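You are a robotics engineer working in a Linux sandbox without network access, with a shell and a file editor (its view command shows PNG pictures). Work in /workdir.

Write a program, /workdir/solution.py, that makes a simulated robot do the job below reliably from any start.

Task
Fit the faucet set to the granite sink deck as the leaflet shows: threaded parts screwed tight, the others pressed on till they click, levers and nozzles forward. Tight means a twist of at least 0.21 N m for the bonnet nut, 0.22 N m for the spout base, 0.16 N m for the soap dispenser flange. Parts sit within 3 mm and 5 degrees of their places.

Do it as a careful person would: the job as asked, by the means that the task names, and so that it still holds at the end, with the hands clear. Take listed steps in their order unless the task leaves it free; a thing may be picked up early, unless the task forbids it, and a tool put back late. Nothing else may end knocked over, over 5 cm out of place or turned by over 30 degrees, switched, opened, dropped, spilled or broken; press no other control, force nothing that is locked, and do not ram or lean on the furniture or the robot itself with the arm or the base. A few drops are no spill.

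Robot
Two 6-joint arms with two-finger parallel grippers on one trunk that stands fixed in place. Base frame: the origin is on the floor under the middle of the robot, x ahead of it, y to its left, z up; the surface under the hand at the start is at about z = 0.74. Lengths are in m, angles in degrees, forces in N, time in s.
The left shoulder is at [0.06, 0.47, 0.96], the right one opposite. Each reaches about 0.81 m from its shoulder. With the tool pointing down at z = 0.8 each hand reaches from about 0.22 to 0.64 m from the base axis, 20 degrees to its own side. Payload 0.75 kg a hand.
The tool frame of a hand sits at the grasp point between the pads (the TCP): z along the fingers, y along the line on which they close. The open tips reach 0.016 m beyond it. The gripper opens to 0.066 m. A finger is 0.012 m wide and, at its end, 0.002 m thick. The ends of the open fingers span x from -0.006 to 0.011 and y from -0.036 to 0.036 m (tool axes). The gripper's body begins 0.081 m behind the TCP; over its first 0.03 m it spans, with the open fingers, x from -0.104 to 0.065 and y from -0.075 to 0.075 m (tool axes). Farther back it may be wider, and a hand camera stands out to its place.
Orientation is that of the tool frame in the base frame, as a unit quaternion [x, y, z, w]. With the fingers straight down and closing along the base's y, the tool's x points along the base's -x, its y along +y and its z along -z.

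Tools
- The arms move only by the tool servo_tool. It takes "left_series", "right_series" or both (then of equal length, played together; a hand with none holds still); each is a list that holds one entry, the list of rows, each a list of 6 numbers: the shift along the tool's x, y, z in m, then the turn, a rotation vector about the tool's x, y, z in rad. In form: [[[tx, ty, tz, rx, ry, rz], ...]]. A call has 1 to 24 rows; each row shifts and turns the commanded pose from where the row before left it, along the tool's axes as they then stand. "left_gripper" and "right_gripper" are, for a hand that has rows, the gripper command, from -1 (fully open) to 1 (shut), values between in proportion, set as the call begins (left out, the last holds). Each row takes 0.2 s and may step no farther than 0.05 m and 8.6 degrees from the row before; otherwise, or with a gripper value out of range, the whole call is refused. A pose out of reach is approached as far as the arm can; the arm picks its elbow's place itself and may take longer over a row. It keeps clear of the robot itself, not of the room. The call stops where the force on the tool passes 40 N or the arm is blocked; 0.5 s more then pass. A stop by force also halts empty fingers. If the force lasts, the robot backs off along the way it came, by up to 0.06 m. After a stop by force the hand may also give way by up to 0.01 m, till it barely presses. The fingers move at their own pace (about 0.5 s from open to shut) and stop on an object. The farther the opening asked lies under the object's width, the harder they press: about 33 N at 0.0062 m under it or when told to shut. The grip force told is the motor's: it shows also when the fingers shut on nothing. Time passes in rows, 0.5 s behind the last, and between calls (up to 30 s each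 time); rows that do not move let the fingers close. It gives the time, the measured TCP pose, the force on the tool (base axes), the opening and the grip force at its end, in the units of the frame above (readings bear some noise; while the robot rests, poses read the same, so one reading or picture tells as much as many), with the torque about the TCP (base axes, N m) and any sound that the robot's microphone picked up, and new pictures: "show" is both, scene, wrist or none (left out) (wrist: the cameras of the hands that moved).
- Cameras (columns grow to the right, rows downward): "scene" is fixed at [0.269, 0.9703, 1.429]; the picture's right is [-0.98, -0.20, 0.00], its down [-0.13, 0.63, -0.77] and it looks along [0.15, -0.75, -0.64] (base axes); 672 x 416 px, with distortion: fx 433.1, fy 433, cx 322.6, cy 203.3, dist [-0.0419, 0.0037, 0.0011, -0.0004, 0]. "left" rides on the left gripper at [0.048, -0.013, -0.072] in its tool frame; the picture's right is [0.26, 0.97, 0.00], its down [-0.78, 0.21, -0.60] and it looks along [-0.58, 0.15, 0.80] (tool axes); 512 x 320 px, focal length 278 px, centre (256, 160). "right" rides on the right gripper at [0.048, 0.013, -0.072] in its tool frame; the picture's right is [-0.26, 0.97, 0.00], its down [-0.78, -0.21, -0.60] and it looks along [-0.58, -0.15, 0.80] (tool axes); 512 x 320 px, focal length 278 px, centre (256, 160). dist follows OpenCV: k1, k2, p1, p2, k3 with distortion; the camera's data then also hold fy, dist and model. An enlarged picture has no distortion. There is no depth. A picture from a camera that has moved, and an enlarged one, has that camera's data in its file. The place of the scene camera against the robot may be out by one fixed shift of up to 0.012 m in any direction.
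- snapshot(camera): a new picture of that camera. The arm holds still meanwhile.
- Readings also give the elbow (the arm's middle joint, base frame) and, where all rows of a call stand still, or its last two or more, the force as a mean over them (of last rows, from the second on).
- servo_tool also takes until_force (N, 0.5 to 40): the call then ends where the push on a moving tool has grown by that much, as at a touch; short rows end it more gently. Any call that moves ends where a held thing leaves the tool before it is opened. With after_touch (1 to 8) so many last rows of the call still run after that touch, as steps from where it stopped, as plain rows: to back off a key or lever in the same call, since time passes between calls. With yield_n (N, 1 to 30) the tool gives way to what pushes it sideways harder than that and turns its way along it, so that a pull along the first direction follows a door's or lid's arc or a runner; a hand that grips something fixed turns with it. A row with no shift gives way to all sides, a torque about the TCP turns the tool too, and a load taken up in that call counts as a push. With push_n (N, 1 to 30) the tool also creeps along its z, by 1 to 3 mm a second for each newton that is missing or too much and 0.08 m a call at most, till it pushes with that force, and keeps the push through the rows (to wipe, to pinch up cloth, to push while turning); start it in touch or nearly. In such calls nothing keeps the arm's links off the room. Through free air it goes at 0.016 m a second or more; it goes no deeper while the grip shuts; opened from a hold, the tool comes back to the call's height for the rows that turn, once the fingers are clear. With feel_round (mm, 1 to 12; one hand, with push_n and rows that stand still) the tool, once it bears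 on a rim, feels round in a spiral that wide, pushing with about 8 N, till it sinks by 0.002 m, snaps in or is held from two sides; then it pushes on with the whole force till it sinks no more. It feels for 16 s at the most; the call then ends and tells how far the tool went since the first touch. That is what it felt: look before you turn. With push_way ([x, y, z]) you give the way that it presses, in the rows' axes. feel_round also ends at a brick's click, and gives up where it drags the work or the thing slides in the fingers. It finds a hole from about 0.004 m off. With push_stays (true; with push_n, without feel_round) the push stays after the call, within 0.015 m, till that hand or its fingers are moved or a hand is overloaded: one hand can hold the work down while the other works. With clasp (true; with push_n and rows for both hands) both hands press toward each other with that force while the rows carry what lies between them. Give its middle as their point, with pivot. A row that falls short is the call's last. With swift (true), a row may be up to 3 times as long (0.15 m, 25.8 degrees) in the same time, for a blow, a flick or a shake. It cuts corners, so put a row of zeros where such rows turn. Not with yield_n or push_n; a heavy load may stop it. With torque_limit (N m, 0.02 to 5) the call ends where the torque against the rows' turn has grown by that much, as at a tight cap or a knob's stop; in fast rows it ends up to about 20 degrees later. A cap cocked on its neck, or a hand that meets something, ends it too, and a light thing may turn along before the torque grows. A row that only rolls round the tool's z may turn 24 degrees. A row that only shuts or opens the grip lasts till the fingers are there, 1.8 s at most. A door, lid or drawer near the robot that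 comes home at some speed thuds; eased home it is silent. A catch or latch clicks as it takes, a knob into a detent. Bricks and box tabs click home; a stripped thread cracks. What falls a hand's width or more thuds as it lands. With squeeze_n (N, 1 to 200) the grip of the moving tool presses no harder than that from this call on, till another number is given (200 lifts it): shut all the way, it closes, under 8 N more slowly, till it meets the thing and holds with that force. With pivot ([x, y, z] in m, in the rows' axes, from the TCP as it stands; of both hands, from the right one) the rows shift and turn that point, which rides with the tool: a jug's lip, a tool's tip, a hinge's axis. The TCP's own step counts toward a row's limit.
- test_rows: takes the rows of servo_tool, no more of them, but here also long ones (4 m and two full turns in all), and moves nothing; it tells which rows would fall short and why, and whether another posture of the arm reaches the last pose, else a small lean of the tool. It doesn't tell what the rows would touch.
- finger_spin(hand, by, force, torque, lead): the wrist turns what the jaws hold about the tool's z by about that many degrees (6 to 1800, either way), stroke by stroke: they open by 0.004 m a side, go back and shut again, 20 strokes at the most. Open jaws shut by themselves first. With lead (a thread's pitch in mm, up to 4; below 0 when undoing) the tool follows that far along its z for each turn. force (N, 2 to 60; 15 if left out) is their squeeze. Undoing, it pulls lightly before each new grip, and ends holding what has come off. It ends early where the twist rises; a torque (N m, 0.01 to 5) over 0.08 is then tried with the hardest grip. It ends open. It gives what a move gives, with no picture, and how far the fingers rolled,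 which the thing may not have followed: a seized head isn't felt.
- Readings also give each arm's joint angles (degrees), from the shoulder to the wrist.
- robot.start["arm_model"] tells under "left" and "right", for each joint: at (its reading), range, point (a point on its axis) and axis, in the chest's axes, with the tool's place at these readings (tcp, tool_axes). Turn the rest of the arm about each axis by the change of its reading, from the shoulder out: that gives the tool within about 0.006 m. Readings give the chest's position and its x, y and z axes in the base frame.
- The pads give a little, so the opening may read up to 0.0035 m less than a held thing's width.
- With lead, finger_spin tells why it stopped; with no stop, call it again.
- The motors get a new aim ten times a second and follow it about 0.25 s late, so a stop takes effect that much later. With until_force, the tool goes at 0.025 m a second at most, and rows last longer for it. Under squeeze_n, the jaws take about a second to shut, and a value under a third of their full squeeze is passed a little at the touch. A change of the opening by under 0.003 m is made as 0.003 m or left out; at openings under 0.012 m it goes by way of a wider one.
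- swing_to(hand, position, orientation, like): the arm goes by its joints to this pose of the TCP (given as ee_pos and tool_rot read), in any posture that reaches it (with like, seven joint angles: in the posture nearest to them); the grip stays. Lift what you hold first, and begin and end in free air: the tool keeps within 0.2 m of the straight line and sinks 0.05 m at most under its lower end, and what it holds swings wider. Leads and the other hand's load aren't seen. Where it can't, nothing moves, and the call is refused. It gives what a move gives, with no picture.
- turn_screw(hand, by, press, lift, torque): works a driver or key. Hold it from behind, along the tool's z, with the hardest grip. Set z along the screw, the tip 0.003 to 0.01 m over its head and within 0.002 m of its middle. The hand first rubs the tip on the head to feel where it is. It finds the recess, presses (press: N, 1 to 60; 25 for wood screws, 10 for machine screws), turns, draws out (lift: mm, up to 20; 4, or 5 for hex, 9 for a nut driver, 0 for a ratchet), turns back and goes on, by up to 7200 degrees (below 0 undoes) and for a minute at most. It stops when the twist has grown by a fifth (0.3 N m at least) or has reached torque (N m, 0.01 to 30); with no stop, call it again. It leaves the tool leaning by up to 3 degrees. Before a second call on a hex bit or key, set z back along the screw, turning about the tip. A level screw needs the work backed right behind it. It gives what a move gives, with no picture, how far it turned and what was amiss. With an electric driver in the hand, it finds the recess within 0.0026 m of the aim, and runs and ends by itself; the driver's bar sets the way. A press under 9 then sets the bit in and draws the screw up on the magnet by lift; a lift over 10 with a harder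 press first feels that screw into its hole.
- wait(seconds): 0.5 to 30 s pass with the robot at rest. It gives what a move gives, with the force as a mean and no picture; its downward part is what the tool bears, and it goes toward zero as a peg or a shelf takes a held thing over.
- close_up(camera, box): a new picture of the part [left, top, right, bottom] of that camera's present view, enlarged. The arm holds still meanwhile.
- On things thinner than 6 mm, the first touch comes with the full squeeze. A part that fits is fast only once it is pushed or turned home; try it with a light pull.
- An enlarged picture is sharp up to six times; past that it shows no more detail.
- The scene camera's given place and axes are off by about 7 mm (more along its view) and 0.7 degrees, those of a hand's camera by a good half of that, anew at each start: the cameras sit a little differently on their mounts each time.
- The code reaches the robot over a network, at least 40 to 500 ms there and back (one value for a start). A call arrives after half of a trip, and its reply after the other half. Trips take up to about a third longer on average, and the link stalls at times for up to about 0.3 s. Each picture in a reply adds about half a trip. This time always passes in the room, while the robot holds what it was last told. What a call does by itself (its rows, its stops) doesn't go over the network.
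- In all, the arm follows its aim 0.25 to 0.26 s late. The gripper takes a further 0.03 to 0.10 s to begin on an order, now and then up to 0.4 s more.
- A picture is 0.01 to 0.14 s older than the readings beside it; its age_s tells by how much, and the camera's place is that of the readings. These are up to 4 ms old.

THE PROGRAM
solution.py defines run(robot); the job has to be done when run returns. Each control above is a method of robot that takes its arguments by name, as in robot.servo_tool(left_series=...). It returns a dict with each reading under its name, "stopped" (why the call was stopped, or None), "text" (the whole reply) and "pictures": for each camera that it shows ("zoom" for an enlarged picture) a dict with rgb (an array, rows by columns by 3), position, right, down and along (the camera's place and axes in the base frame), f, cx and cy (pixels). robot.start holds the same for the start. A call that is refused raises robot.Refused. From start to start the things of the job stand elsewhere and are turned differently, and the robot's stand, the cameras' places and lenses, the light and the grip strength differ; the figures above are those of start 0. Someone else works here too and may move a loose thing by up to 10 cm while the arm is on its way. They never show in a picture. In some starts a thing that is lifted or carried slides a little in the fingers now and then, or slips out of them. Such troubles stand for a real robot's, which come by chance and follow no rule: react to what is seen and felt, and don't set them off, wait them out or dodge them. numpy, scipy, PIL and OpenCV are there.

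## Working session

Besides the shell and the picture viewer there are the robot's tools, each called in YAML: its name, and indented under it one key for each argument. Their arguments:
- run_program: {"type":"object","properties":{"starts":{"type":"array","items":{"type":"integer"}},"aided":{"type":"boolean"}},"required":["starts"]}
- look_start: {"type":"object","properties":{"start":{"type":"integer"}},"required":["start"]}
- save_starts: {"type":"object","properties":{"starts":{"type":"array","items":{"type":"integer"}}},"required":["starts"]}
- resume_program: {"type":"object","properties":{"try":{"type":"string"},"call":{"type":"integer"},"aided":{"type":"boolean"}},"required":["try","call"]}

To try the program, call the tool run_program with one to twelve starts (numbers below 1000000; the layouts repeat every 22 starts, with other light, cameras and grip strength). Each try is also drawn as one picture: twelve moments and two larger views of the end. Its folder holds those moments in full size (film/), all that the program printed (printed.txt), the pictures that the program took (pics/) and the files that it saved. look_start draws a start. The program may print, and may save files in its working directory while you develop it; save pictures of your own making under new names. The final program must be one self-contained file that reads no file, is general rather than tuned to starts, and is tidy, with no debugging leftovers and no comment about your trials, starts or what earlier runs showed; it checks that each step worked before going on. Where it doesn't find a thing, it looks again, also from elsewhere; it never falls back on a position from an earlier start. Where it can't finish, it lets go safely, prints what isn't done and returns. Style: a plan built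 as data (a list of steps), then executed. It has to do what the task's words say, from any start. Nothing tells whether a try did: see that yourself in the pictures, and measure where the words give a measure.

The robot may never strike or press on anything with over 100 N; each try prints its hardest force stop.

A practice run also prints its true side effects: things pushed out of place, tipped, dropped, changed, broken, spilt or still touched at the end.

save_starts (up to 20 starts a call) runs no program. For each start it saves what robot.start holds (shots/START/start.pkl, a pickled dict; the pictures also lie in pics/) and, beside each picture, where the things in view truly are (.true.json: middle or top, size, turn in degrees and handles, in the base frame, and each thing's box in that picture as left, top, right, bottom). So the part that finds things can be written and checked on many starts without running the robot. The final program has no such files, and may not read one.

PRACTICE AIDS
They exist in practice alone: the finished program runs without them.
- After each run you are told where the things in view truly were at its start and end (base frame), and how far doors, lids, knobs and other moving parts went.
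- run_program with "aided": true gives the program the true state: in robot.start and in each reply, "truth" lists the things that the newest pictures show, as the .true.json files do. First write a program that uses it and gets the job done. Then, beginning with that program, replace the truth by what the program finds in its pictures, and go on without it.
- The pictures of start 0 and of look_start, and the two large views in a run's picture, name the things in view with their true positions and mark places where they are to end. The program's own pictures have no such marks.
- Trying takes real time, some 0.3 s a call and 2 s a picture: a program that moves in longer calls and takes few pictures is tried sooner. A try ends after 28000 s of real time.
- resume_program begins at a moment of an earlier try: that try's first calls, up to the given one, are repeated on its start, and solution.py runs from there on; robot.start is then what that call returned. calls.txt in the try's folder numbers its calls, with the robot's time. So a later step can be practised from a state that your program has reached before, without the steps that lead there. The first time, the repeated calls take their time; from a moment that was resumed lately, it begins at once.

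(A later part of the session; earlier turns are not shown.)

```bash
cd /workdir && cat src/00_head.py src/10_arm.py src/15_shapes.py
```

```text
"""Fits the faucet set to the granite sink deck.

The robot first calibrates both arms and hand cameras from overlapping pictures of the table, and finds
the deck and the parts by matching shape models to those pictures. It then works through PLAN. Each part
is looked at again, grasped with a tool tilt that can reach its station, measured in the fingers, pressed
or screwed home, and checked. Lengths are in m and angles in rad, unless a name says otherwise.
"""
import copy
import itertools
import math
from dataclasses import dataclass, field

import cv2
import numpy as np
from scipy import ndimage
from scipy.optimize import linear_sum_assignment
from scipy.spatial import ConvexHull
from scipy.spatial.transform import Rotation

MM = 0.001
DEG = math.pi / 180
UP = np.array([0.0, 0.0, 1.0])


class Failed(Exception):
    """A step did not work."""


# ---------------------------------------------------------------- poses (4 x 4 matrices)

def turn(axis, angle):
    """Pose that turns about x (0), y (1) or z (2); the angle may be an array."""
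    angle = np.asarray(angle, float)
    pose = np.broadcast_to(np.eye(4), angle.shape + (4, 4)).copy()
    i, j = (axis + 1) % 3, (axis + 2) % 3
    pose[..., i, i] = pose[..., j, j] = np.cos(angle)
    pose[..., j, i] = np.sin(angle)
    pose[..., i, j] = -np.sin(angle)
    return pose


def shift(x=0.0, y=0.0, z=0.0):
    offset = np.stack(np.broadcast_arrays(x, y, z), -1)
    pose = np.broadcast_to(np.eye(4), offset.shape[:-1] + (4, 4)).copy()
    pose[..., :3, 3] = offset
    return pose


def from_step(step):
    """Pose from six numbers: a shift and a rotation vector."""
    pose = shift(*step[:3])
    pose[:3, :3] = Rotation.from_rotvec(step[3:]).as_matrix()
    return pose


def to_step(pose):
    return np.r_[pose[:3, 3], Rotation.from_matrix(pose[:3, :3]).as_rotvec()]


def inverse(pose):
    return np.linalg.inv(pose)


def apply(pose, points):
    return points @ np.swapaxes(pose[..., :3, :3], -1, -2) + pose[..., None, :3, 3]


def unit(vectors):
    return vectors / np.maximum(np.linalg.norm(vectors, axis=-1, keepdims=True), 1e-12)


def wrap(angle, period=2 * math.pi):
    return (angle + period / 2) % period - period / 2


def heading(pose):
    return math.atan2(pose[1, 0], pose[0, 0])


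def angle_between(a, b):
    return math.acos(np.clip(unit(a) @ unit(b), -1, 1))


def hand_down(yaw, tilt):
    """Tool orientation: fingers down, then leaning by tilt so that they point along the bearing yaw."""
    return turn(2, yaw) @ turn(1, math.pi - np.asarray(tilt))
# ---------------------------------------------------------------- arms

GRIP_OPEN = 0.066
STILL = [0.0] * 6
# How far a joint stays behind its command: by friction, by friction for each N m of load, and by sagging under it.
FRICTION = np.array([0.13, 0.43, 0.33, 0.1, 0.17, 0.17]) * DEG
FRICTION_BY_LOAD = np.array([0, 0.085, 0, 0, 0, 0]) * DEG
SAG = np.array([0, 0.18, 0.09, 0.5, 0.5, 0]) * DEG
REVERSAL = np.array([0.3, 0.08, 0.3, 0.3, 0.3, 0.3]) * DEG
STIFFNESS = np.array([155, 250, 330, 50, 100, 20])


class Arm:
    """One arm. Joint vectors are true angles: the readings plus the calibrated offsets and sag."""

    def __init__(self, robot, name):
        self.robot, self.name = robot, name
        self.side = 1 if name == "left" else -1
        model = robot.start["arm_model"][name]
        self.used = [i for i, (low, high) in enumerate(model["range"]) if high > low]
        self.signs = np.array([-self.side, 1, 1, -self.side, 1, -self.side])
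        self.limits = np.radians(model["range"])[self.used] + np.array([5, -5]) * DEG
        shoulder, elbow, wrist = np.array(model["point"])[self.used][[1, 2, 4]]
        self.shoulder = shoulder + robot.start["chest position"]
        self.upper = np.linalg.norm(elbow - shoulder)
        self.fore = np.linalg.norm(wrist - elbow)
        self.hand = np.linalg.norm(model["tcp"] - wrist)
        self.crank = angle_between(elbow - shoulder, UP) - model["at"][self.used[1]] * DEG
        self.errors = np.zeros(len(ERROR_SPREAD))
        self.note(robot.start)
        self.goal, self.way, self.trim, self.push = self.q, np.zeros(6), np.zeros(3), 0.0
        self.aim, self.aim_known, self.cut_short = self.aim_for(self.goal), False, False
        self.grip = -1.0

    # -- kinematics

    def chain(self, q):
        """Frames of the six joints and of the tool; q may be an array of joint vectors."""
        q = np.moveaxis(np.asarray(q), -1, 0)
        base = shift(*self.shoulder) @ turn(2, q[0])
        upper = base @ turn(1, q[1])
        elbow = upper @ shift(self.upper * math.sin(self.crank), 0, self.upper * math.cos(self.crank)) @ turn(1, q[2])
        fore = elbow @ shift(z=self.fore) @ turn(2, q[3])
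        wrist = fore @ turn(1, q[4])
        roll = wrist @ turn(2, q[5])
        return base, upper, elbow, fore, wrist, roll, roll @ shift(z=self.hand)

    def solve(self, tool, near=None):
        """Joint angles for tool poses (NaN where out of reach), with the wrist posture closest to near."""
        wrist = tool[..., :3, 3] - self.hand * tool[..., :3, 2] - self.shoulder
        cosine = ((wrist ** 2).sum(-1) - self.upper ** 2 - self.fore ** 2) / (2 * self.upper * self.fore)
        bend = np.arccos(np.where(np.abs(cosine) <= 1, cosine, np.nan))
        bearing = np.arctan2(wrist[..., 1], wrist[..., 0])
        lean = (np.arctan2(np.hypot(wrist[..., 0], wrist[..., 1]), wrist[..., 2])
                - np.arctan2(self.fore * np.sin(bend), self.upper + self.fore * np.cos(bend)))
        rest = turn(1, -lean - bend) @ turn(2, -bearing) @ tool
        q = np.stack([bearing, lean - self.crank, bend + self.crank, np.arctan2(rest[..., 1, 2], rest[..., 0, 2]),
                      np.arccos(np.clip(rest[..., 2, 2], -1, 1)), np.arctan2(rest[..., 2, 1], -rest[..., 2, 0])], -1)
        flipped = wrap(q * [1, 1, 1, 1, -1, 1] + [0, 0, 0, math.pi, 0, math.pi])
        if near is None:
            flip = np.abs(q[..., 3]) > 115 * DEG
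        else:
            flip = np.abs(wrap(flipped - near)[..., 3]) < np.abs(wrap(q - near)[..., 3])
        return np.where(flip[..., None], flipped, q)

    def comfortable(self, q):
        """Within the joint limits, and away from the stretched elbow and the straight wrist."""
        inside = ((q > self.limits[:, 0]) & (q < self.limits[:, 1])).all(-1)
        return inside & (q[..., 2] > self.crank + 18 * DEG) & (q[..., 2] < 155 * DEG) & (np.abs(q[..., 4]) > 14 * DEG)

    def axes(self, q):
        frames = self.chain(q)
        return (np.array([frame[:3, 3] for frame in frames[:6]]),
                np.array([frame[:3, k] for frame, k in zip(frames, (2, 1, 1, 2, 1, 2))]), frames[-1])

    def levers(self, q):
        """How far the tool sinks for a unit turn of each joint."""
        pivots, axes, tool = self.axes(q)
        return -np.cross(axes, tool[:3, 3] - pivots)[:, 2]

    def loads(self, q):
        """Rough torque of the arm's own weight on each joint (N m)."""
        pivots, axes, tool = self.axes(q)
        weights = [(1, (pivots[1] + pivots[2]) / 2, 8.0), (2, (pivots[2] + pivots[4]) / 2, 8.0),
                   (5, pivots[4] + 0.09 * tool[:3, 2] - 0.01 * tool[:3, 0], 9.0)]
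        return np.array([sum(axes[j] @ np.cross(middle - pivots[j], -weight * UP)
                             for link, middle, weight in weights if link >= j) for j in range(6)])

    def reading_error(self, read):
        loads = self.loads(read)
        return self.errors[:6] + self.errors[6:12] * loads + self.errors[12:18] * np.tanh(loads / 0.05)

    @property
    def q(self):
        return self.read + self.reading_error(self.read)

    @property
    def pose(self):
        return self.chain(self.q)[-1]

    @property
    def target(self):
        """The pose at which the tool is meant to be."""
        return self.chain(self.goal)[-1]

    @property
    def give(self):
        """How far the tool yields upward for each newton."""
        return (self.levers(self.goal) ** 2 / STIFFNESS).sum()

    # -- motion

    def note(self, reply):
        """Takes over the readings of a reply."""
        self.reply = reply
        tool = shift(*reply[self.name + "_ee_pos"])
        tool[:3, :3] = Rotation.from_quat(reply[self.name + "_tool_rot"]).as_matrix()
        coarse = np.radians(reply[self.name + "_joint angles"])[self.used] * self.signs
        pivots, axes, rough = self.axes(coarse)
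        moves = np.cross(axes, rough[:3, 3] - pivots).T
        self.read = coarse + moves.T @ np.linalg.solve(moves @ moves.T + 0.01 * np.eye(3), tool[:3, 3] - rough[:3, 3])
        self.force = np.array(reply.get(self.name + "_mean force", reply[self.name + "_wrist_force"]))
        self.torque = np.array(reply[self.name + "_torque"])
        self.gap = reply[self.name + "_finger_gap"]
        return reply

    def aim_for(self, q):
        """The pose to command so that the soft joints, moving their present way, get to q."""
        loads = self.loads(q)
        lead = (FRICTION + FRICTION_BY_LOAD * np.abs(loads)) * self.way - SAG * loads
        lead += self.levers(q) * self.push / STIFFNESS
        return shift(*self.trim) @ self.chain(q - self.reading_error(q - self.errors[:6]) + lead)[-1]

    def call(self, rows, **options):
        """One servo call. If it is cut short, the robot's command goes on from the measured pose."""
        reply = self.note(self.robot.servo_tool(**{self.name + "_series": [rows], self.name + "_gripper": self.grip}, **options))
        self.cut_short = bool(reply["stopped"]) or "out of reach" in reply["text"]
        if self.cut_short:
            self.goal, self.aim, self.aim_known, self.push = self.q, self.chain(self.read)[-1], False, 0.0
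        return reply

    def play(self, path, rest=2, show="none", **options):
        """Moves through joint vectors that lie close together, one row for each."""
        rows = []
        for q in path:
            self.way = np.clip(self.way + (q - self.goal) / REVERSAL, -1, 1)
            if self.push:
                self.way[1:3] = 1
            self.goal, aim = q, self.aim_for(q)
            step = to_step(inverse(self.aim) @ aim)
            count = int(max(np.linalg.norm(step[:3]) / 0.048, np.linalg.norm(step[3:]) / (8.4 * DEG))) + 1
            poses = [from_step(step * k / count) for k in range(count + 1)]
            rows += [to_step(inverse(a) @ b).tolist() for a, b in zip(poses, poses[1:])]
            self.aim = aim
        rows += [STILL] * rest
        for first in range(-(-len(rows) % 24), len(rows), 24):
            self.call(rows[max(first, 0):first + 24], show=show if first + 24 == len(rows) else "none", **options)
            if self.cut_short:
                break
        return self.reply

    def legs(self, vias, pace=1.0):
        """Joint vectors from the present goal through the vias, about a row apart."""
        path = [self.goal]
        for q in vias:
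            tools = self.chain(np.linspace(path[-1], q, 9))[-1]
            steps = np.array([to_step(step) for step in inverse(tools[:-1]) @ tools[1:]])
            rows = max(np.linalg.norm(steps[:, :3], axis=1).max() / 0.04, np.linalg.norm(steps[:, 3:], axis=1).max() / (7.5 * DEG))
            path += list(np.linspace(path[-1], q, int(8 * rows / pace) + 2)[1:])
        return path[1:]

    def through(self, tools):
        """Joint vectors for a series of tool poses."""
        path = [self.goal]
        for tool in tools:
            path.append(self.solve(tool, path[-1]))
        if np.isnan(path).any():
            raise Failed("out of reach")
        return path[1:]

    def glide(self, tool, step=0.012, **options):
        """Moves the tool in a straight line."""
        start = self.target
        change = to_step(inverse(start) @ tool)
        count = int(max(np.linalg.norm(change[:3]), np.linalg.norm(change[3:]) * 0.15) / step) + 1
        return self.play(self.through([start @ from_step(change * (k + 1) / count) for k in range(count)]), **options)

    def learn_trim(self, gain=(0.7, 0.7, 0.7)):
        """Corrects the following commands by what the arm now falls short of its goal."""
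        self.trim = self.trim + np.multiply(gain, (self.target - self.pose)[:3, 3])

    def descend(self, tool, stops=(0.016, 0.006), **options):
        """Comes down to a pose by way of stops above it, at which the aim is corrected."""
        for height in stops:
            self.glide(shift(z=height) @ tool, step=0.008)
            self.learn_trim()
        return self.glide(tool, step=0.004, **options)

    def swing(self, q):
        """Goes to q by the joints, which also makes the commanded pose known again."""
        self.trim, self.push = np.zeros(3), 0.0
        aim = self.aim_for(q)
        like = np.zeros(7)
        like[self.used] = np.degrees(q * self.signs)
        self.note(self.robot.swing_to(hand=self.name, position=aim[:3, 3].tolist(), like=like.tolist(),
                                      orientation=Rotation.from_matrix(aim[:3, :3]).as_quat().tolist()))
        self.goal, self.aim, self.aim_known = q, aim, True

    def set_gap(self, gap):
        self.grip = float(np.clip(1 - 2 * gap / GRIP_OPEN, -1, 1))

    def fingers(self, gap, **options):
        self.set_gap(gap)
        return self.call([STILL] * 2, **options)

    def view(self):
        """The picture that came with the last move, or a new one."""
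        if self.name not in self.reply["pictures"]:
            self.call([STILL], show="wrist")
        return View(self, self.reply["pictures"][self.name])
# ---------------------------------------------------------------- shape models

def lathe(*profile, sides=48, pose=np.eye(4)):
    """Rings of a body of revolution (a prism, with few sides) and the finish between each two of them.

    The profile lists (radius, height) in mm, outward from the bottom and then up. A word among
    them names the finish from there on.
    """
    corners, finishes, finish = [], [], None
    for item in profile:
        if isinstance(item, str):
            finish = item
        else:
            corners.append(item)
            finishes.append(finish)
    radius, height = np.array(corners, float).T[..., None] * MM
    angles = (np.arange(sides) + 0.5) * 2 * math.pi / sides
    radius = radius / (math.cos(math.pi / sides) if sides < 8 else 1)
    return apply(pose, np.stack([radius * np.cos(angles), radius * np.sin(angles), height + 0 * angles], -1)), finishes[1:]


def block(finish, x, y, z):
    """A box between the given limits (mm)."""
    stretch = np.diag([(x[1] - x[0]) / 2, (y[1] - y[0]) / 2, 1, 1])
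    return lathe(finish, (0, z[0]), (1, z[0]), (1, z[1]), (0, z[1]), sides=4,
                 pose=shift(np.mean(x) * MM, np.mean(y) * MM) @ stretch)


def tube(finish, radius, path):
    """A round tube along a path of (x, z) in mm."""
    path = np.array(path, float)
    along = np.gradient(path, axis=0)
    frames = shift(path[:, 0] * MM, 0, path[:, 1] * MM) @ turn(1, np.arctan2(along[:, 0], along[:, 1]))
    rings = apply(frames, lathe(finish, (radius, 0))[0][0])
    ends = np.broadcast_to(frames[[0, -1], None, :3, 3], rings[:2].shape)
    return np.concatenate([ends[:1], rings, ends[1:]]), [finish] * (len(path) + 1)


def sideways(height, rise=0.0):
    """Pose for a branch that leaves the axis forward at a height (mm), rising by so many degrees."""
    return shift(z=height * MM) @ turn(1, (90 - rise) * DEG)


class Shape:
    """Edges, surface and volume of a thing made of several solids."""

    def __init__(self, *solids):
        corners = np.vstack([rings.reshape(-1, 3) for rings, _ in solids])
        self.low, self.high = corners.min(0), corners.max(0)
        self.middle, self.radius = (self.low + self.high) / 2, np.linalg.norm(self.high - self.low) / 2
        self.cell = max(0.8 * MM, self.radius / 110)
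        self.spacing = 2.5 * self.cell
        edges, faces = [], []
        for rings, finishes in solids:
            after, finishes = np.roll(rings, -1, 1), np.array(finishes)
            normals = unit(np.cross(after[1:] - rings[:-1], rings[1:] - after[:-1]))
            painted = finishes[1:] != finishes[:-1]
            for k in range(len(finishes)):
                edges.append(self.sample_edges(rings[k], rings[k + 1], normals[k], np.roll(normals[k], 1, 0), False))
                faces.append(self.sample_faces(rings[k:k + 2], after[k:k + 2], normals[k], finishes[k]))
                if k:
                    edges.append(self.sample_edges(rings[k], after[k], normals[k - 1], normals[k], painted[k - 1]))
        self.points, self.tangents, self.sides, self.sharp = map(np.concatenate, zip(*edges))
        surface, normals, finishes = map(np.concatenate, zip(*faces))
        cells = self.cells(surface)
        self.solid = np.zeros(cells.max(0) + 2, bool)
        self.solid[tuple(cells.T)] = True
        self.solid = ndimage.binary_fill_holes(self.solid)
        kept = np.unique(cells // 2, axis=0, return_index=True)[1]
        self.surface, self.normals, self.finishes = surface[kept], normals[kept], finishes[kept]

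    def sample_edges(self, starts, ends, one_side, other_side, painted):
        """Points along mesh edges, their directions, the normals on both sides, and which are always drawn."""
        steps = np.linalg.norm(ends - starts, axis=1) / self.spacing
        joined = np.allclose(starts[1:], ends[:-1])
        counts = np.diff(np.rint(np.cumsum(steps)), prepend=0) if joined else np.ceil(steps - 0.3)
        edge = np.repeat(np.arange(len(starts)), counts.astype(int))
        share = (np.arange(len(edge)) - np.searchsorted(edge, edge) + 0.5) / counts[edge]
        sharp = painted | ((one_side * other_side).sum(1) < math.cos(22 * DEG))
        return (starts[edge] + share[:, None] * (ends - starts)[edge], unit(ends - starts)[edge],
                np.stack([one_side, other_side], 1)[edge], sharp[edge])

    def sample_faces(self, firsts, seconds, normals, finish):
        def shares(lengths):
            return np.linspace(0, 1, int(np.linalg.norm(lengths, axis=-1).max() / self.cell * 1.2) + 2)[:, None, None, None]

        rims = firsts + shares(seconds - firsts) * (seconds - firsts)
        points = rims[:, 0] + shares(rims[:, 1] - rims[:, 0]) * (rims[:, 1] - rims[:, 0])
        return points.reshape(-1, 3), np.broadcast_to(normals, points.shape).reshape(-1, 3), np.full(points.size // 3, finish)

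    def cells(self, points):
        return np.floor((points - self.low) / self.cell + 1.5).astype(int)

    def hides(self, points, eye):
        """Which of the points lie behind or in this shape, as seen from the eye (all in its own frame)."""
        ways = eye - points + 1e-9
        limits = np.sort((np.array([self.low, self.high])[:, None] - points) / ways, 0)
        enter, leave = np.maximum(limits[0].max(1), 0), np.minimum(limits[1].min(1), 1)
        hidden = enter < leave
        shares = np.linspace(enter[hidden], leave[hidden], 40)[..., None]
        cells = self.cells(points[hidden] + shares * ways[hidden])
        hidden[hidden] = self.solid[cells[..., 0], cells[..., 1], cells[..., 2]].any(0)
        return hidden

    def outline(self, eye):
        """Indices of the edge points that are seen as edges from the eye."""
        facing = (self.sides @ unit(eye - self.points)[..., None])[..., 0] > 0
        drawn = np.flatnonzero(np.where(self.sharp, facing.any(1), facing[:, 0] != facing[:, 1]))
        return drawn[~self.hides(self.points[drawn] + 1.6 * self.cell * unit(self.sides[drawn].sum(1)), eye)]


class Group:
    """Several (shape, pose) that are matched to pictures as one."""

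    def __init__(self, members):
        self.members = members
        self.points = np.vstack([apply(pose, shape.points) for shape, pose in members])
        self.tangents = np.vstack([shape.tangents @ pose[:3, :3].T for shape, pose in members])
        self.firsts = np.cumsum([0] + [len(shape.points) for shape, _ in members])
        self.middle = (self.points.min(0) + self.points.max(0)) / 2

    def outline(self, eye):
        eyes = [apply(inverse(pose), eye[None])[0] for _, pose in self.members]
        drawn = np.concatenate([first + shape.outline(local) for first, (shape, _), local in zip(self.firsts, self.members, eyes)])
        for first, last, (shape, pose), local in zip(self.firsts, self.firsts[1:], self.members, eyes):
            points = self.points[drawn] + 3 * shape.cell * unit(eye - self.points[drawn])
            drawn = drawn[((drawn >= first) & (drawn < last)) | ~shape.hides(apply(inverse(pose), points), local)]
        return drawn


def cartridge(colour):
    return Shape(lathe(colour, (0, 0), (6.8, 0), (8, 2), (8, 21), "brass", (11.5, 21), (11.5, 24), (6.3, 24), colour,
                       (6.3, 34.3), (5.2, 36), (4, 36), "brass", (4, 54.6), (2.9, 56), (0, 56)))


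def lever(colour):
    return Shape(lathe("chrome", (0, 18), (4.5, 18), (4.5, 0), (15, 0), (15, 4.6), (14, 7.9), colour, (13.9, 12.3), "chrome",
                       (13.5, 30.2), (11.9, 32), (4.5, 32), (4.5, 23), (0, 23)),
                 lathe("chrome", (0, 10), (5.7, 10), (5.7, 20), (4.8, 21), "white", (7, 58), (3.5, 64), (0, 64), pose=sideways(18, 4)))


def button(colour):
    return Shape(lathe(colour, (0, 0), (3, 0), (4, 1.5), (4, 8), (11, 8), (11, 16.2), (9.8, 17.6), (0, 19)))


def stud(radius, height, ring=None):
    foot = [ring, (0, 0), (15.8, 0), (15.8, 1), (radius, 1), "brass"] if ring else ["brass", (0, 0), (radius, 0)]
    return Shape(lathe(*foot, (radius, height - 1.6), (radius - 0.9, height), (radius - 3, height), (radius - 3, 2), (0, 2)))


def build_shapes():
    """All shapes stand on z = 0 with levers and nozzles along +x; the deck has its top at z = 0."""
    bend = [(56 - 56 * math.cos(a), 133.5 + 56 * math.sin(a)) for a in np.linspace(0, math.pi, 19)]
    grooves = [item for z in (13, 18, 23) for item in ((20.5, z), "black", (20.5, z + 2), "chrome")]
    return {
        "deck": Shape(block("stone", (-45, 45), (-240, 240), (-30, 0)), block("stone", (-55, 55), (-178, -142), (-68, -30)),
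                      block("stone", (-55, 55), (142, 178), (-68, -30))),
        "air gap body": Shape(lathe("white", (0, 0), (15, 0), (15, 32), (13.8, 34), (11.8, 34), (11.8, 20), (5.1, 20),
                                    (5.1, 32), (3.4, 32), (3.4, 20), (0, 20))),
        "hot valve": stud(12, 22, "red"), "cold valve": stud(12, 22, "blue"), "spout stud": stud(13, 25), "soap stud": stud(10, 15),
        "sprayer hole": Shape(lathe("stone", (17, 0), (15, 0), (15, -30), (17, -30))),
        "tray": Shape(block("wood", (-124, 124), (-48, 48), (0, 38))),
        "stand": Shape(block("wood", (-124, 124), (-43.5, 43.5), (0, 38))),
        "gasket": Shape(lathe("black", (20, 0), (26, 0), (26, 3), (14, 3), (14, 0), (20, 0))),
        "red cartridge": cartridge("red"), "blue cartridge": cartridge("blue"),
        "hot lever": lever("red"), "cold lever": lever("blue"), "red button": button("red"), "blue button": button("blue"),
        "spout base": Shape(lathe("chrome", (13.5, 12), (13.5, 0), (26, 0), (26, 3.6), (20, 9), (18, 11.5), (18, 33.7), (15.1, 40),
                                  (11.6, 40), (10, 37.5), (10, 26), (13.5, 26), (13.5, 12))),
        "nut": Shape(lathe("brass", (12, 0), (16, 0), (16, 14.5), (14.5, 16), (9, 16), sides=6),
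                     lathe("brass", (12, 16), (7, 16), (7, 12), (13, 12), (13, 0), (14, 0))),
        "escutcheon": Shape(lathe("chrome", (20, 15), (20, 0), (25.8, 0), (25.8, 2.6), (23.1, 6), (22.5, 29), (18, 35.8), (7, 36),
                                  (7, 32.4), (20, 28), (20, 15))),
        "cap": Shape(lathe("white", (0, 12), (15.7, 12), (15.7, 0), (17.7, 0), (17.7, 14.8), (16.7, 16), (0, 16))),
        "cover": Shape(lathe("chrome", (0, 50), (18.5, 50), (18.5, 0), (20.5, 0), *grooves, (20.5, 51), (19.8, 53.4), (18.2, 55.2),
                             (16, 56.4), (9, 57.7), (0, 58))),
        "flange": Shape(lathe("chrome", (10.5, 8), (10.5, 0), (21, 0), (21, 2.8), (16.3, 7.4), (15, 21.8), (12.9, 24), (7.7, 24),
                              (6.7, 22), (6.7, 16), (10.5, 16), (10.5, 8))),
        "holder": Shape(lathe("black", (10.5, 20), (10.5, 0), (12, 0), (14, 2.5), (14, 14), (21.7, 14), (21.7, 17), (17, 21), (15.4, 40),
                              (11.7, 40), (10.7, 38), (10.5, 20))),
        "pump": Shape(lathe("white", (0, 0), (2.6, 0), (2.6, 16), (6, 22), (6, 52), (11, 52), (11, 61), (3.5, 61), (3.5, 77),
                            (2.6, 78), (0, 78))),
        "pump head": Shape(lathe("chrome", (0, 12), (4, 12), (4, 0), (11.5, 0), (11.5, 20), (9.8, 21.7), (0, 22.5)),
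                           tube("chrome", 3.5, [(9, 17.5), (40, 19.3), (44, 19), (47, 17.6), (54, 14)])),
        "sprayer": Shape(lathe("black", (0, 0), (8, 0), (10, 3), (10, 30), "chrome", (12.5, 30), (11.7, 52), (13.3, 85), (13, 106),
                               (11, 109), (0, 111)),
                         lathe("chrome", (0, 0), (10, 0), (13.3, 27), "black", (13, 29), (0, 29), pose=sideways(96.5, -7)),
                         block("black", (-19, -10), (-5, 5), (60, 104))),
        "spout": Shape(lathe("brass", (0, 0), (7.5, 0), (9, 2.5), (9, 30), "chrome", (13.4, 30), (13.4, 36), (10, 41), (0, 41)),
                       tube("chrome", 10, [(0, 39), (0, 124), *bend, (112, 124), (112, 115)]),
                       lathe("chrome", (0, 104), (11.4, 104), (11.4, 120), (0, 120), pose=shift(x=112 * MM))),
    }
```

```bash
cd /workdir && cat src/20_view.py src/25_tmp.py src/30_fit.py src/40_scene.py
```

```text
# ---------------------------------------------------------------- pictures and self-calibration

# Unknown errors of one arm and their likely size: joint offsets, sag under load, play, camera shift and turn.
ERROR_SPREAD = np.r_[np.array([3, 3, 3, 4, 4, 4]) * DEG, np.array([1e-3, 0.1, 0.1, 0.2, 0.2, 1e-3]) * DEG,
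                     np.array([1e-3, 0.1, 1e-3, 0.1, 0.1, 0.1]) * DEG, [3 * MM] * 3, [0.5 * DEG] * 3]

# One finger as convex pieces in the tool frame, from levels of (z, least x, greatest x, thickness) in mm.
FINGER_LEVELS = [(16.5, -2, 8, 2), (0, -9, 12, 8), (-35, -23, 20, 19), (-47, -28, 27, 24), (-58, -27, 21, 26)]
FINGER = [np.array([(x, y, z) for z, low, high, thickness in pair for x in (low, high) for y in (0, thickness)]) * MM
          for pair in zip(FINGER_LEVELS, FINGER_LEVELS[1:])]


class View:
    """A picture from a hand camera, with the camera's true place."""

    def __init__(self, arm, picture):
        self.arm, self.read, self.gap = arm, arm.read.copy(), arm.gap
        self.rgb = np.ascontiguousarray(picture["rgb"])
        self.focal = picture["f"]
        self.centre = np.array([picture["cx"], picture["cy"]]) - 0.5
        self.size = np.array(self.rgb.shape[1::-1])
        given = shift(*picture["position"])
        given[:3, :3] = Rotation.from_matrix(np.array([picture[k] for k in ("right", "down", "along")]).T).as_matrix()
        self.mount = inverse(arm.chain(self.read)[-1]) @ given
        self.locate()
        self.clear = self.free_of_fingers()

    def locate(self):
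        """Places the camera by the arm's present calibration."""
        self.q = self.read + self.arm.reading_error(self.read)
        self.tool = self.arm.chain(self.q)[-1]
        self.pose = self.tool @ self.mount @ from_step(self.arm.errors[18:])
        self.eye = self.pose[:3, 3]

    def project(self, points):
        """Pixels and depths of points."""
        local = (points - self.eye) @ self.pose[:3, :3]
        depth = np.maximum(local[..., 2], 1e-3)
        return local[..., :2] / depth[..., None] * self.focal + self.centre, depth

    def rays(self, pixels):
        flat = (pixels - self.centre) / self.focal
        return np.concatenate([flat, np.ones_like(flat[..., :1])], -1) @ self.pose[:3, :3].T

    def within(self, frame):
        """This view with its camera placed in another frame."""
        moved = copy.copy(self)
        moved.pose = inverse(frame) @ self.pose
        moved.eye = moved.pose[:3, 3]
        return moved

    def enlarged(self, points):
        """A close-up of the points, taken from the same place."""
        pixels = np.clip(self.project(points)[0], 0, self.size)
        half = np.maximum(np.ptp(pixels, axis=0) / self.size * 0.55 + 0.03, 1 / 12).max() * self.size
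        if half[0] > 0.36 * self.size[0]:
            return self
        middle = np.clip((pixels.min(0) + pixels.max(0)) / 2, half, self.size - half)
        box = np.rint(np.r_[middle - half, middle + half]).astype(int).tolist()
        return View(self.arm, self.arm.robot.close_up(camera=self.arm.name, box=box)["pictures"]["zoom"])

    def free_of_fingers(self):
        mask = np.ones(self.rgb.shape[:2], np.uint8)
        for side, piece in itertools.product((1, -1), FINGER):
            corners = (piece + [0, self.gap / 2, 0]) * [1, side, 1]
            pixels = np.clip(self.project(apply(self.tool, corners))[0], -2e4, 2e4)
            cv2.fillConvexPoly(mask, cv2.convexHull(pixels.astype(np.int32)), 0)
        return cv2.erode(mask, np.ones((1, int(self.focal / 25)), np.uint8), borderValue=1) & cv2.erode(
            mask, np.ones((int(self.focal / 25), 1), np.uint8), borderValue=1)

    def shows(self, points, others=()):
        """Which points are in the picture, with no finger and none of the other (shape, pose) in front."""
        pixels = np.rint(self.project(points)[0])
        seen = ((pixels >= 3) & (pixels < self.size - 3)).all(-1)
        seen[seen] = self.clear[tuple(pixels[seen].astype(int).T[::-1])]
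        for shape, pose in others:
            if seen.any():
                local = inverse(pose)
                seen[seen] = ~shape.hides(apply(local, points[seen] + 2.5 * MM * unit(self.eye - points[seen])),
                                          apply(local, self.eye[None])[0])
        return seen

    def sensitivity(self):
        """Shift and turn of the camera for a unit of each error of its arm (6 x errors)."""
        pivots, axes, _ = self.arm.axes(self.q)
        joints = np.vstack([np.cross(axes, self.eye - pivots).T, axes.T])
        loads = self.arm.loads(self.read)
        return np.hstack([joints, joints * loads, joints * np.tanh(loads / 0.05), np.kron(np.eye(2), self.pose[:3, :3])])


class Calibration:
    """Finds the errors of both arms by bundle adjustment of the features that their pictures share."""

    def __init__(self, arms):
        self.arms, self.views, self.features, self.links = arms, [], [], []
        self.sift = cv2.SIFT_create(900, contrastThreshold=0.02, enable_precise_upscale=True)
        self.points = np.zeros((0, 3))

    def add(self, view):
        spots, marks = self.sift.detectAndCompute(cv2.cvtColor(view.rgb, cv2.COLOR_RGB2GRAY), view.clear)
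        if len(spots) < 20:
            return
        flat = (np.array([spot.pt for spot in spots]) - view.centre) / view.focal
        marks = np.sqrt(marks / marks.sum(1, keepdims=True))
        for index, (other, (other_flat, other_marks)) in enumerate(zip(self.views, self.features)):
            if view.pose[:3, 2] @ other.pose[:3, 2] < 0.6 or np.linalg.norm(view.eye - other.eye) > 0.4:
                continue
            likeness = marks @ other_marks.T
            best = likeness.argmax(1)
            first, second = np.sqrt(np.maximum(2 + 2 * np.partition(-likeness, 1, axis=1)[:, :2], 0)).T
            mine = np.flatnonzero((first < 0.78 * second) & (likeness.argmax(0)[best] == np.arange(len(best))))
            if len(mine) < 14:
                continue
            _, agree = cv2.findEssentialMat(flat[mine], other_flat[best[mine]], np.eye(3), cv2.RANSAC, 0.999, 0.8 / view.focal)
            if agree is not None and agree.sum() >= 12:
                self.links += [((len(self.views), a), (index, best[a])) for a in mine[agree[:, 0] > 0]]
        self.views.append(view)
        self.features.append((flat, marks))

    def tracks(self):
        """Lists of (view, feature) that show one point."""
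        groups = {}
        for a, b in self.links:
            first, second = groups.setdefault(a, [a]), groups.setdefault(b, [b])
            if first is not second:
                first += second
                groups.update((member, first) for member in second)
        return [group for member, group in groups.items()
                if member == group[0] and len({view for view, _ in group}) == len(group) >= 3]

    def adjust(self, rounds=40):
        """Returns the number of sightings that agree to a pixel."""
        tracks = self.tracks()
        if not tracks:
            return 0
        seen_in = np.array([view for track in tracks for view, _ in track])
        point_of = np.repeat(np.arange(len(tracks)), [len(track) for track in tracks])
        flat = np.array([self.features[view][0][feature] for track in tracks for view, feature in track])
        focal, count, points = self.views[0].focal, len(ERROR_SPREAD), None
        stiffness = np.tile(ERROR_SPREAD, 2) ** -2.0

        def per_point(values):
            return np.add.reduceat(values, np.flatnonzero(np.diff(point_of, prepend=-1)))

        for step in range(rounds):
            poses = np.array([view.pose for view in self.views])[seen_in]
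            eyes, axes = poses[:, :3, 3], poses[:, :3, :3]
            if points is None:
                rays = (axes @ np.c_[flat, np.ones(len(flat))][..., None])[..., 0]
                reach = np.clip((TABLE + 0.04 - eyes[:, 2]) / np.minimum(rays[:, 2], -0.2), 0.1, 0.6)
                points = per_point(eyes + rays * reach[:, None]) / np.bincount(point_of)[:, None]
            offsets = points[point_of] - eyes
            local = (offsets[:, None] @ axes)[:, 0]
            depth = np.maximum(local[:, 2:], 0.03)
            miss = (local[:, :2] / depth - flat) * focal
            distance = np.linalg.norm(miss, axis=1)
            weight = 1 / np.hypot(1, distance / max(0.6, 30 * 0.8 ** step))
            by_point = (np.swapaxes(axes[:, :, :2], 1, 2) - (local[:, :2] / depth)[..., None] * axes[:, None, :, 2])
            by_point *= (focal * weight / depth[:, 0])[:, None, None]
            by_camera = np.concatenate([-by_point, np.cross(by_point, offsets[:, None])], 2)
            effects = np.zeros((len(self.views), 6, 2 * count))
            for effect, view in zip(effects, self.views):
                first = self.arms.index(view.arm) * count
                effect[:, first:first + count] = view.sensitivity()
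            by_error = by_camera @ effects[seen_in]
            miss *= weight[:, None]
            across = np.swapaxes(by_point, 1, 2)
            softness = np.linalg.inv(per_point(across @ by_point) + np.eye(3) * (1 + 1e3 * 0.7 ** step))
            coupling, pull = per_point(across @ by_error), per_point(across @ miss[..., None])
            rows, carried = by_error.reshape(-1, 2 * count), (softness @ coupling).reshape(-1, 2 * count)
            errors = np.concatenate([arm.errors for arm in self.arms])
            change = -np.linalg.solve(rows.T @ rows - coupling.reshape(-1, 2 * count).T @ carried + np.diag(stiffness),
                                      rows.T @ miss.ravel() - carried.T @ pull.ravel() + stiffness * errors)
            points = points - (softness @ (pull + coupling @ change[:, None]))[..., 0]
            for arm, values in zip(self.arms, (errors + change).reshape(2, count)):
                arm.errors = values
            for view in self.views:
                view.locate()
        self.points = points[per_point(1 * (distance < 1)) >= 3]
        return int((distance < 1).sum())
TABLE=0.74
# ---------------------------------------------------------------- fitting shapes to pictures

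def gradients(rgb):
    """Colour gradients along the columns and rows, and the strength at which an edge stands out of the grain."""
    smooth = np.sqrt(cv2.GaussianBlur(rgb.astype(np.float32), (0, 0), 0.7) + 6)
    along_x, along_y = cv2.Sobel(smooth, cv2.CV_32F, 1, 0, scale=1 / 8), cv2.Sobel(smooth, cv2.CV_32F, 0, 1, scale=1 / 8)
    return along_x, along_y, 0.08 + 2 * float(np.percentile(np.sqrt((along_x ** 2 + along_y ** 2).sum(2)), 25))


def edge_field(along_x, along_y, floor):
    """Edge strength from 0 to 1 as complex numbers that point at twice the angle of the edge's normal."""
    xx, yy, xy = (along_x ** 2).sum(2), (along_y ** 2).sum(2), (along_x * along_y).sum(2)
    return np.dstack([xx - yy, 2 * xy]) / (xx + yy + floor ** 2)[..., None]


def look_up(image, pixels):
    """Interpolates an image at an array of pixels (rows x columns x 2)."""
    return cv2.remap(image, pixels.astype(np.float32), None, cv2.INTER_LINEAR)


class Sighting:
    """The edges of a shape that a view shows, and the picture around them at about grain metres a pixel."""

    def __init__(self, shape, pose, view, grain, others=(), margin=8):
        self.view = view
        index = shape.outline(apply(inverse(pose), view.eye[None])[0])
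        seen = index[view.shows(apply(pose, shape.points[index]), others)]
        self.share = len(seen) / len(index) if len(seen) >= 12 else 0
        if not self.share:
            return
        seen = seen[::len(seen) // 500 + 1]
        self.local, self.tangents = shape.points[seen], shape.tangents[seen]
        pixels, depth = view.project(apply(pose, self.local))
        self.scale = min(1, np.median(depth) / view.focal / grain)
        self.grain = np.median(depth) / view.focal / self.scale
        self.corner = np.maximum(pixels.min(0) - margin / self.scale, 0).astype(int)
        right, bottom = (pixels.max(0) + margin / self.scale).astype(int)
        crop = view.rgb[self.corner[1]:bottom, self.corner[0]:right]
        self.gradients = gradients(cv2.resize(crop, None, fx=self.scale, fy=self.scale, interpolation=cv2.INTER_AREA))

    def pixels(self, points):
        return (self.view.project(points)[0] - self.corner + 0.5) * self.scale - 0.5

    def place(self, poses):
        """Points, pixels and image normals of the edges."""
        points = apply(poses, self.local)
        pixels = self.pixels(points)
        along = unit(self.pixels(apply(poses, self.local + 0.1 * MM * self.tangents)) - pixels)
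        return points, pixels, along[..., ::-1] * [1, -1]

    def rate(self, poses):
        """How well the edges match at each of many poses."""
        _, pixels, normals = self.place(poses)
        found = look_up(cv2.GaussianBlur(edge_field(*self.gradients), (0, 0), 0.7), pixels)
        return (found[..., 0] * (normals[..., 0] ** 2 - normals[..., 1] ** 2) + found[..., 1] * 2 * normals.prod(-1)).mean(-1)

    def search(self, pose, frame):
        """Edges of the picture within 5 pixels across each edge point (offsets and strengths), and how a
        step of the pose in the frame moves the points that way."""
        points, pixels, normals = self.place(pose)
        offsets = np.arange(-5, 5.1, 0.5)
        spots = pixels[:, None] + offsets[:, None] * normals[:, None]
        along_x, along_y = (look_up(image, spots) for image in self.gradients[:2])
        nx, ny = normals.T[..., None, None]
        across = np.linalg.norm(along_x * nx + along_y * ny, axis=2)
        before, here, after = across[:, :-2], across[:, 1:-1], across[:, 2:]
        peak = (here > before) & (here >= after)
        offsets = offsets[1:-1] + peak * 0.25 * (before - after) / np.minimum(before - 2 * here + after, -1e-9)
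        strength = peak * np.maximum(here - 2 * np.linalg.norm(along_y * nx - along_x * ny, axis=2)[:, 1:-1], 0) ** 2
        moves = np.concatenate([np.broadcast_to(frame[:3, None, :3].transpose(2, 1, 0), (3,) + points.shape),
                                np.cross(frame[:3, :3].T[:, None], points - frame[:3, 3])])
        effect = ((self.pixels(points + 1e-5 * moves) - pixels) * normals).sum(-1).T / 1e-5
        return offsets, strength / (strength + self.gradients[2] ** 2), effect


def sightings(shape, pose, views, grain, others=(), margin=8):
    found = [Sighting(shape, pose, view, grain, others, margin) for view in views]
    return [sighting for sighting in found if sighting.share]


def refine(shape, pose, views, spread, frame=None, others=(), grains=(1.2, 0.6, 0.3)):
    """Fits a pose to the views and returns it with the share of its edges that were found.

    The spread gives the likely shift (mm) and turn (degrees) of the pose along the frame's axes.
    """
    frame = shift(*apply(pose, shape.middle[None])[0]) if frame is None else frame
    stiffness = (np.array(spread) * np.repeat([MM, DEG], 3)) ** -2.0
    start, step, score = inverse(frame) @ pose, np.zeros(6), 0.0
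    for grain in grains:
        seen = sightings(shape, pose, views, grain * MM, others)
        if not seen:
            return pose, 0.0
        for widths in ((2.5, 1.8, 1.3, 1.0), (1.0, 0.8, 0.7)):
            offsets, strength, effect = map(np.concatenate, zip(*[sighting.search(pose, frame) for sighting in seen]))
            trust = np.concatenate([np.full(len(s.local), 40 * math.sqrt(s.share) / len(s.local) / (0.1 + (0.15 * MM / s.grain) ** 2))
                                    for s in seen])
            change = np.zeros(6)
            for width in widths:
                match = strength * np.exp(-0.5 * ((offsets - (effect @ change)[:, None]) / width) ** 2)
                weights = match * (trust / (match.sum(1) + 0.15))[:, None]
                change = np.linalg.solve(effect.T * weights.sum(1) @ effect + np.diag(stiffness),
                                         effect.T @ (weights * offsets).sum(1) - stiffness * step)
            step += change
            pose = frame @ from_step(step) @ start
        if grain >= 0.6:
            score = np.average(match.max(1), weights=trust)
    return pose, score
# ---------------------------------------------------------------- what is where

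@dataclass(eq=False)
class Thing:
    kind: str
    shape: Shape
    pose: np.ndarray
    loose: bool = False

    @property
    def middle(self):
        return apply(self.pose, self.shape.middle[None])[0]


def thinned(points, spacing):
    return points[np.unique(np.floor(points / spacing), axis=0, return_index=True)[1]]


class Hand:
    """Points on the gripper, each with the index of the margin that it has to keep from things."""

    def __init__(self):
        grid = np.stack(np.meshgrid(*[np.linspace(0, 1, 24)] * 3), -1).reshape(-1, 3)
        u, v, w = grid[((grid == 0) | (grid == 1)).any(1)].T[..., None]
        finger = np.vstack([sum(share * ((1 - u) * ((1 - v) * level[0] + v * level[1]) + u * ((1 - v) * level[2] + v * level[3]))
                                for share, level in ((1 - w, piece[:4]), (w, piece[4:]))) for piece in FINGER])
        tip = np.vstack([FINGER[0][:4], thinned(finger[finger[:, 2] > -8 * MM], 3.5 * MM)])
        root = thinned(finger[finger[:, 2] <= -8 * MM], 8 * MM)
        boxes = [((-42, 16), (-78, 78), (-104, -68)), ((16, 62), (-26, 26), (-100, -66)),
                 ((-120, -42), (-30, 30), (-144, -95)), ((-42, 22), (-34, 34), (-230, -104))]
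        self.finger = np.vstack([tip, root])
        self.body = np.vstack([thinned(Shape(block("", *box)).surface, 16 * MM) for box in boxes])
        self.margins = np.r_[np.tile(np.repeat([0, 1], [len(tip), len(root)]), 2), np.full(len(self.body), 2)]

    def points(self, gap):
        finger = self.finger + [0, gap / 2, 0]
        return np.vstack([finger, finger * [1, -1, 1], self.body])


class Relief:
    """Height maps of the things on the table, grown by several margins."""

    CELL, CORNER, SIZE = 1.5 * MM, np.array([0.1, -0.85]), (620, 1160)
    MARGINS = np.array([1.5, 4.5, 9, 18]) * MM

    def __init__(self, table, things, clutter):
        self.table = table
        heights = np.zeros(self.SIZE, np.float32)
        for thing in things:
            points = apply(thing.pose, thing.shape.surface)
            np.maximum.at(heights, self.cells(points), points[:, 2])
        heights = cv2.morphologyEx(heights, cv2.MORPH_CLOSE, np.ones((5, 5)))
        rough = np.zeros_like(heights)
        np.maximum.at(rough, self.cells(clutter), clutter[:, 2])
        heights = np.maximum(heights, cv2.dilate(rough, np.ones((13, 13))))
        self.maps = np.array([margin + cv2.dilate(heights, cv2.getStructuringElement(
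            cv2.MORPH_ELLIPSE, (2 * round(margin / self.CELL) + 1,) * 2)) for margin in self.MARGINS])

    def cells(self, points):
        cells = np.clip(((points[..., :2] - self.CORNER) / self.CELL).astype(int), 0, np.array(self.SIZE) - 1)
        return cells[..., 0], cells[..., 1]

    def touches(self, points, margins):
        """Which points come closer to a thing than their margins."""
        return points[..., 2] < self.maps[(margins, *self.cells(points))]

    def crowding(self, points, margins):
        """For each set of points: infinite if it hits something, else growing as it comes near things."""
        lowest = (points[..., 2] - self.MARGINS[margins]).min(-1) + self.MARGINS[0] - self.table
        cost = 0.1 * np.sqrt(self.touches(points, margins + 1).sum(-1)) + np.maximum(1 - lowest / (2 * MM), 0)
        return np.where(self.touches(points, margins).any(-1) | (lowest < -0.5 * MM), np.inf, cost)


class Scene:
    def __init__(self):
        self.shapes, self.hand = build_shapes(), Hand()
        self.things, self.clutter, self.table = [], np.zeros((0, 3)), TABLE

    def add(self, kind, pose, loose=False):
        self.things.append(Thing(kind, self.shapes[kind], pose, loose))
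        return self.things[-1]

    def first(self, kind):
        return next(thing for thing in self.things if thing.kind == kind)

    def relief(self, *without):
        return Relief(self.table, [thing for thing in self.things if thing not in without], self.clutter)

    def around(self, point, *without):
        """(shape, pose) of the things that may hide a point."""
        return [(thing.shape, thing.pose) for thing in self.things
                if thing not in without and np.linalg.norm(thing.middle - point) < thing.shape.radius + 0.12]
```

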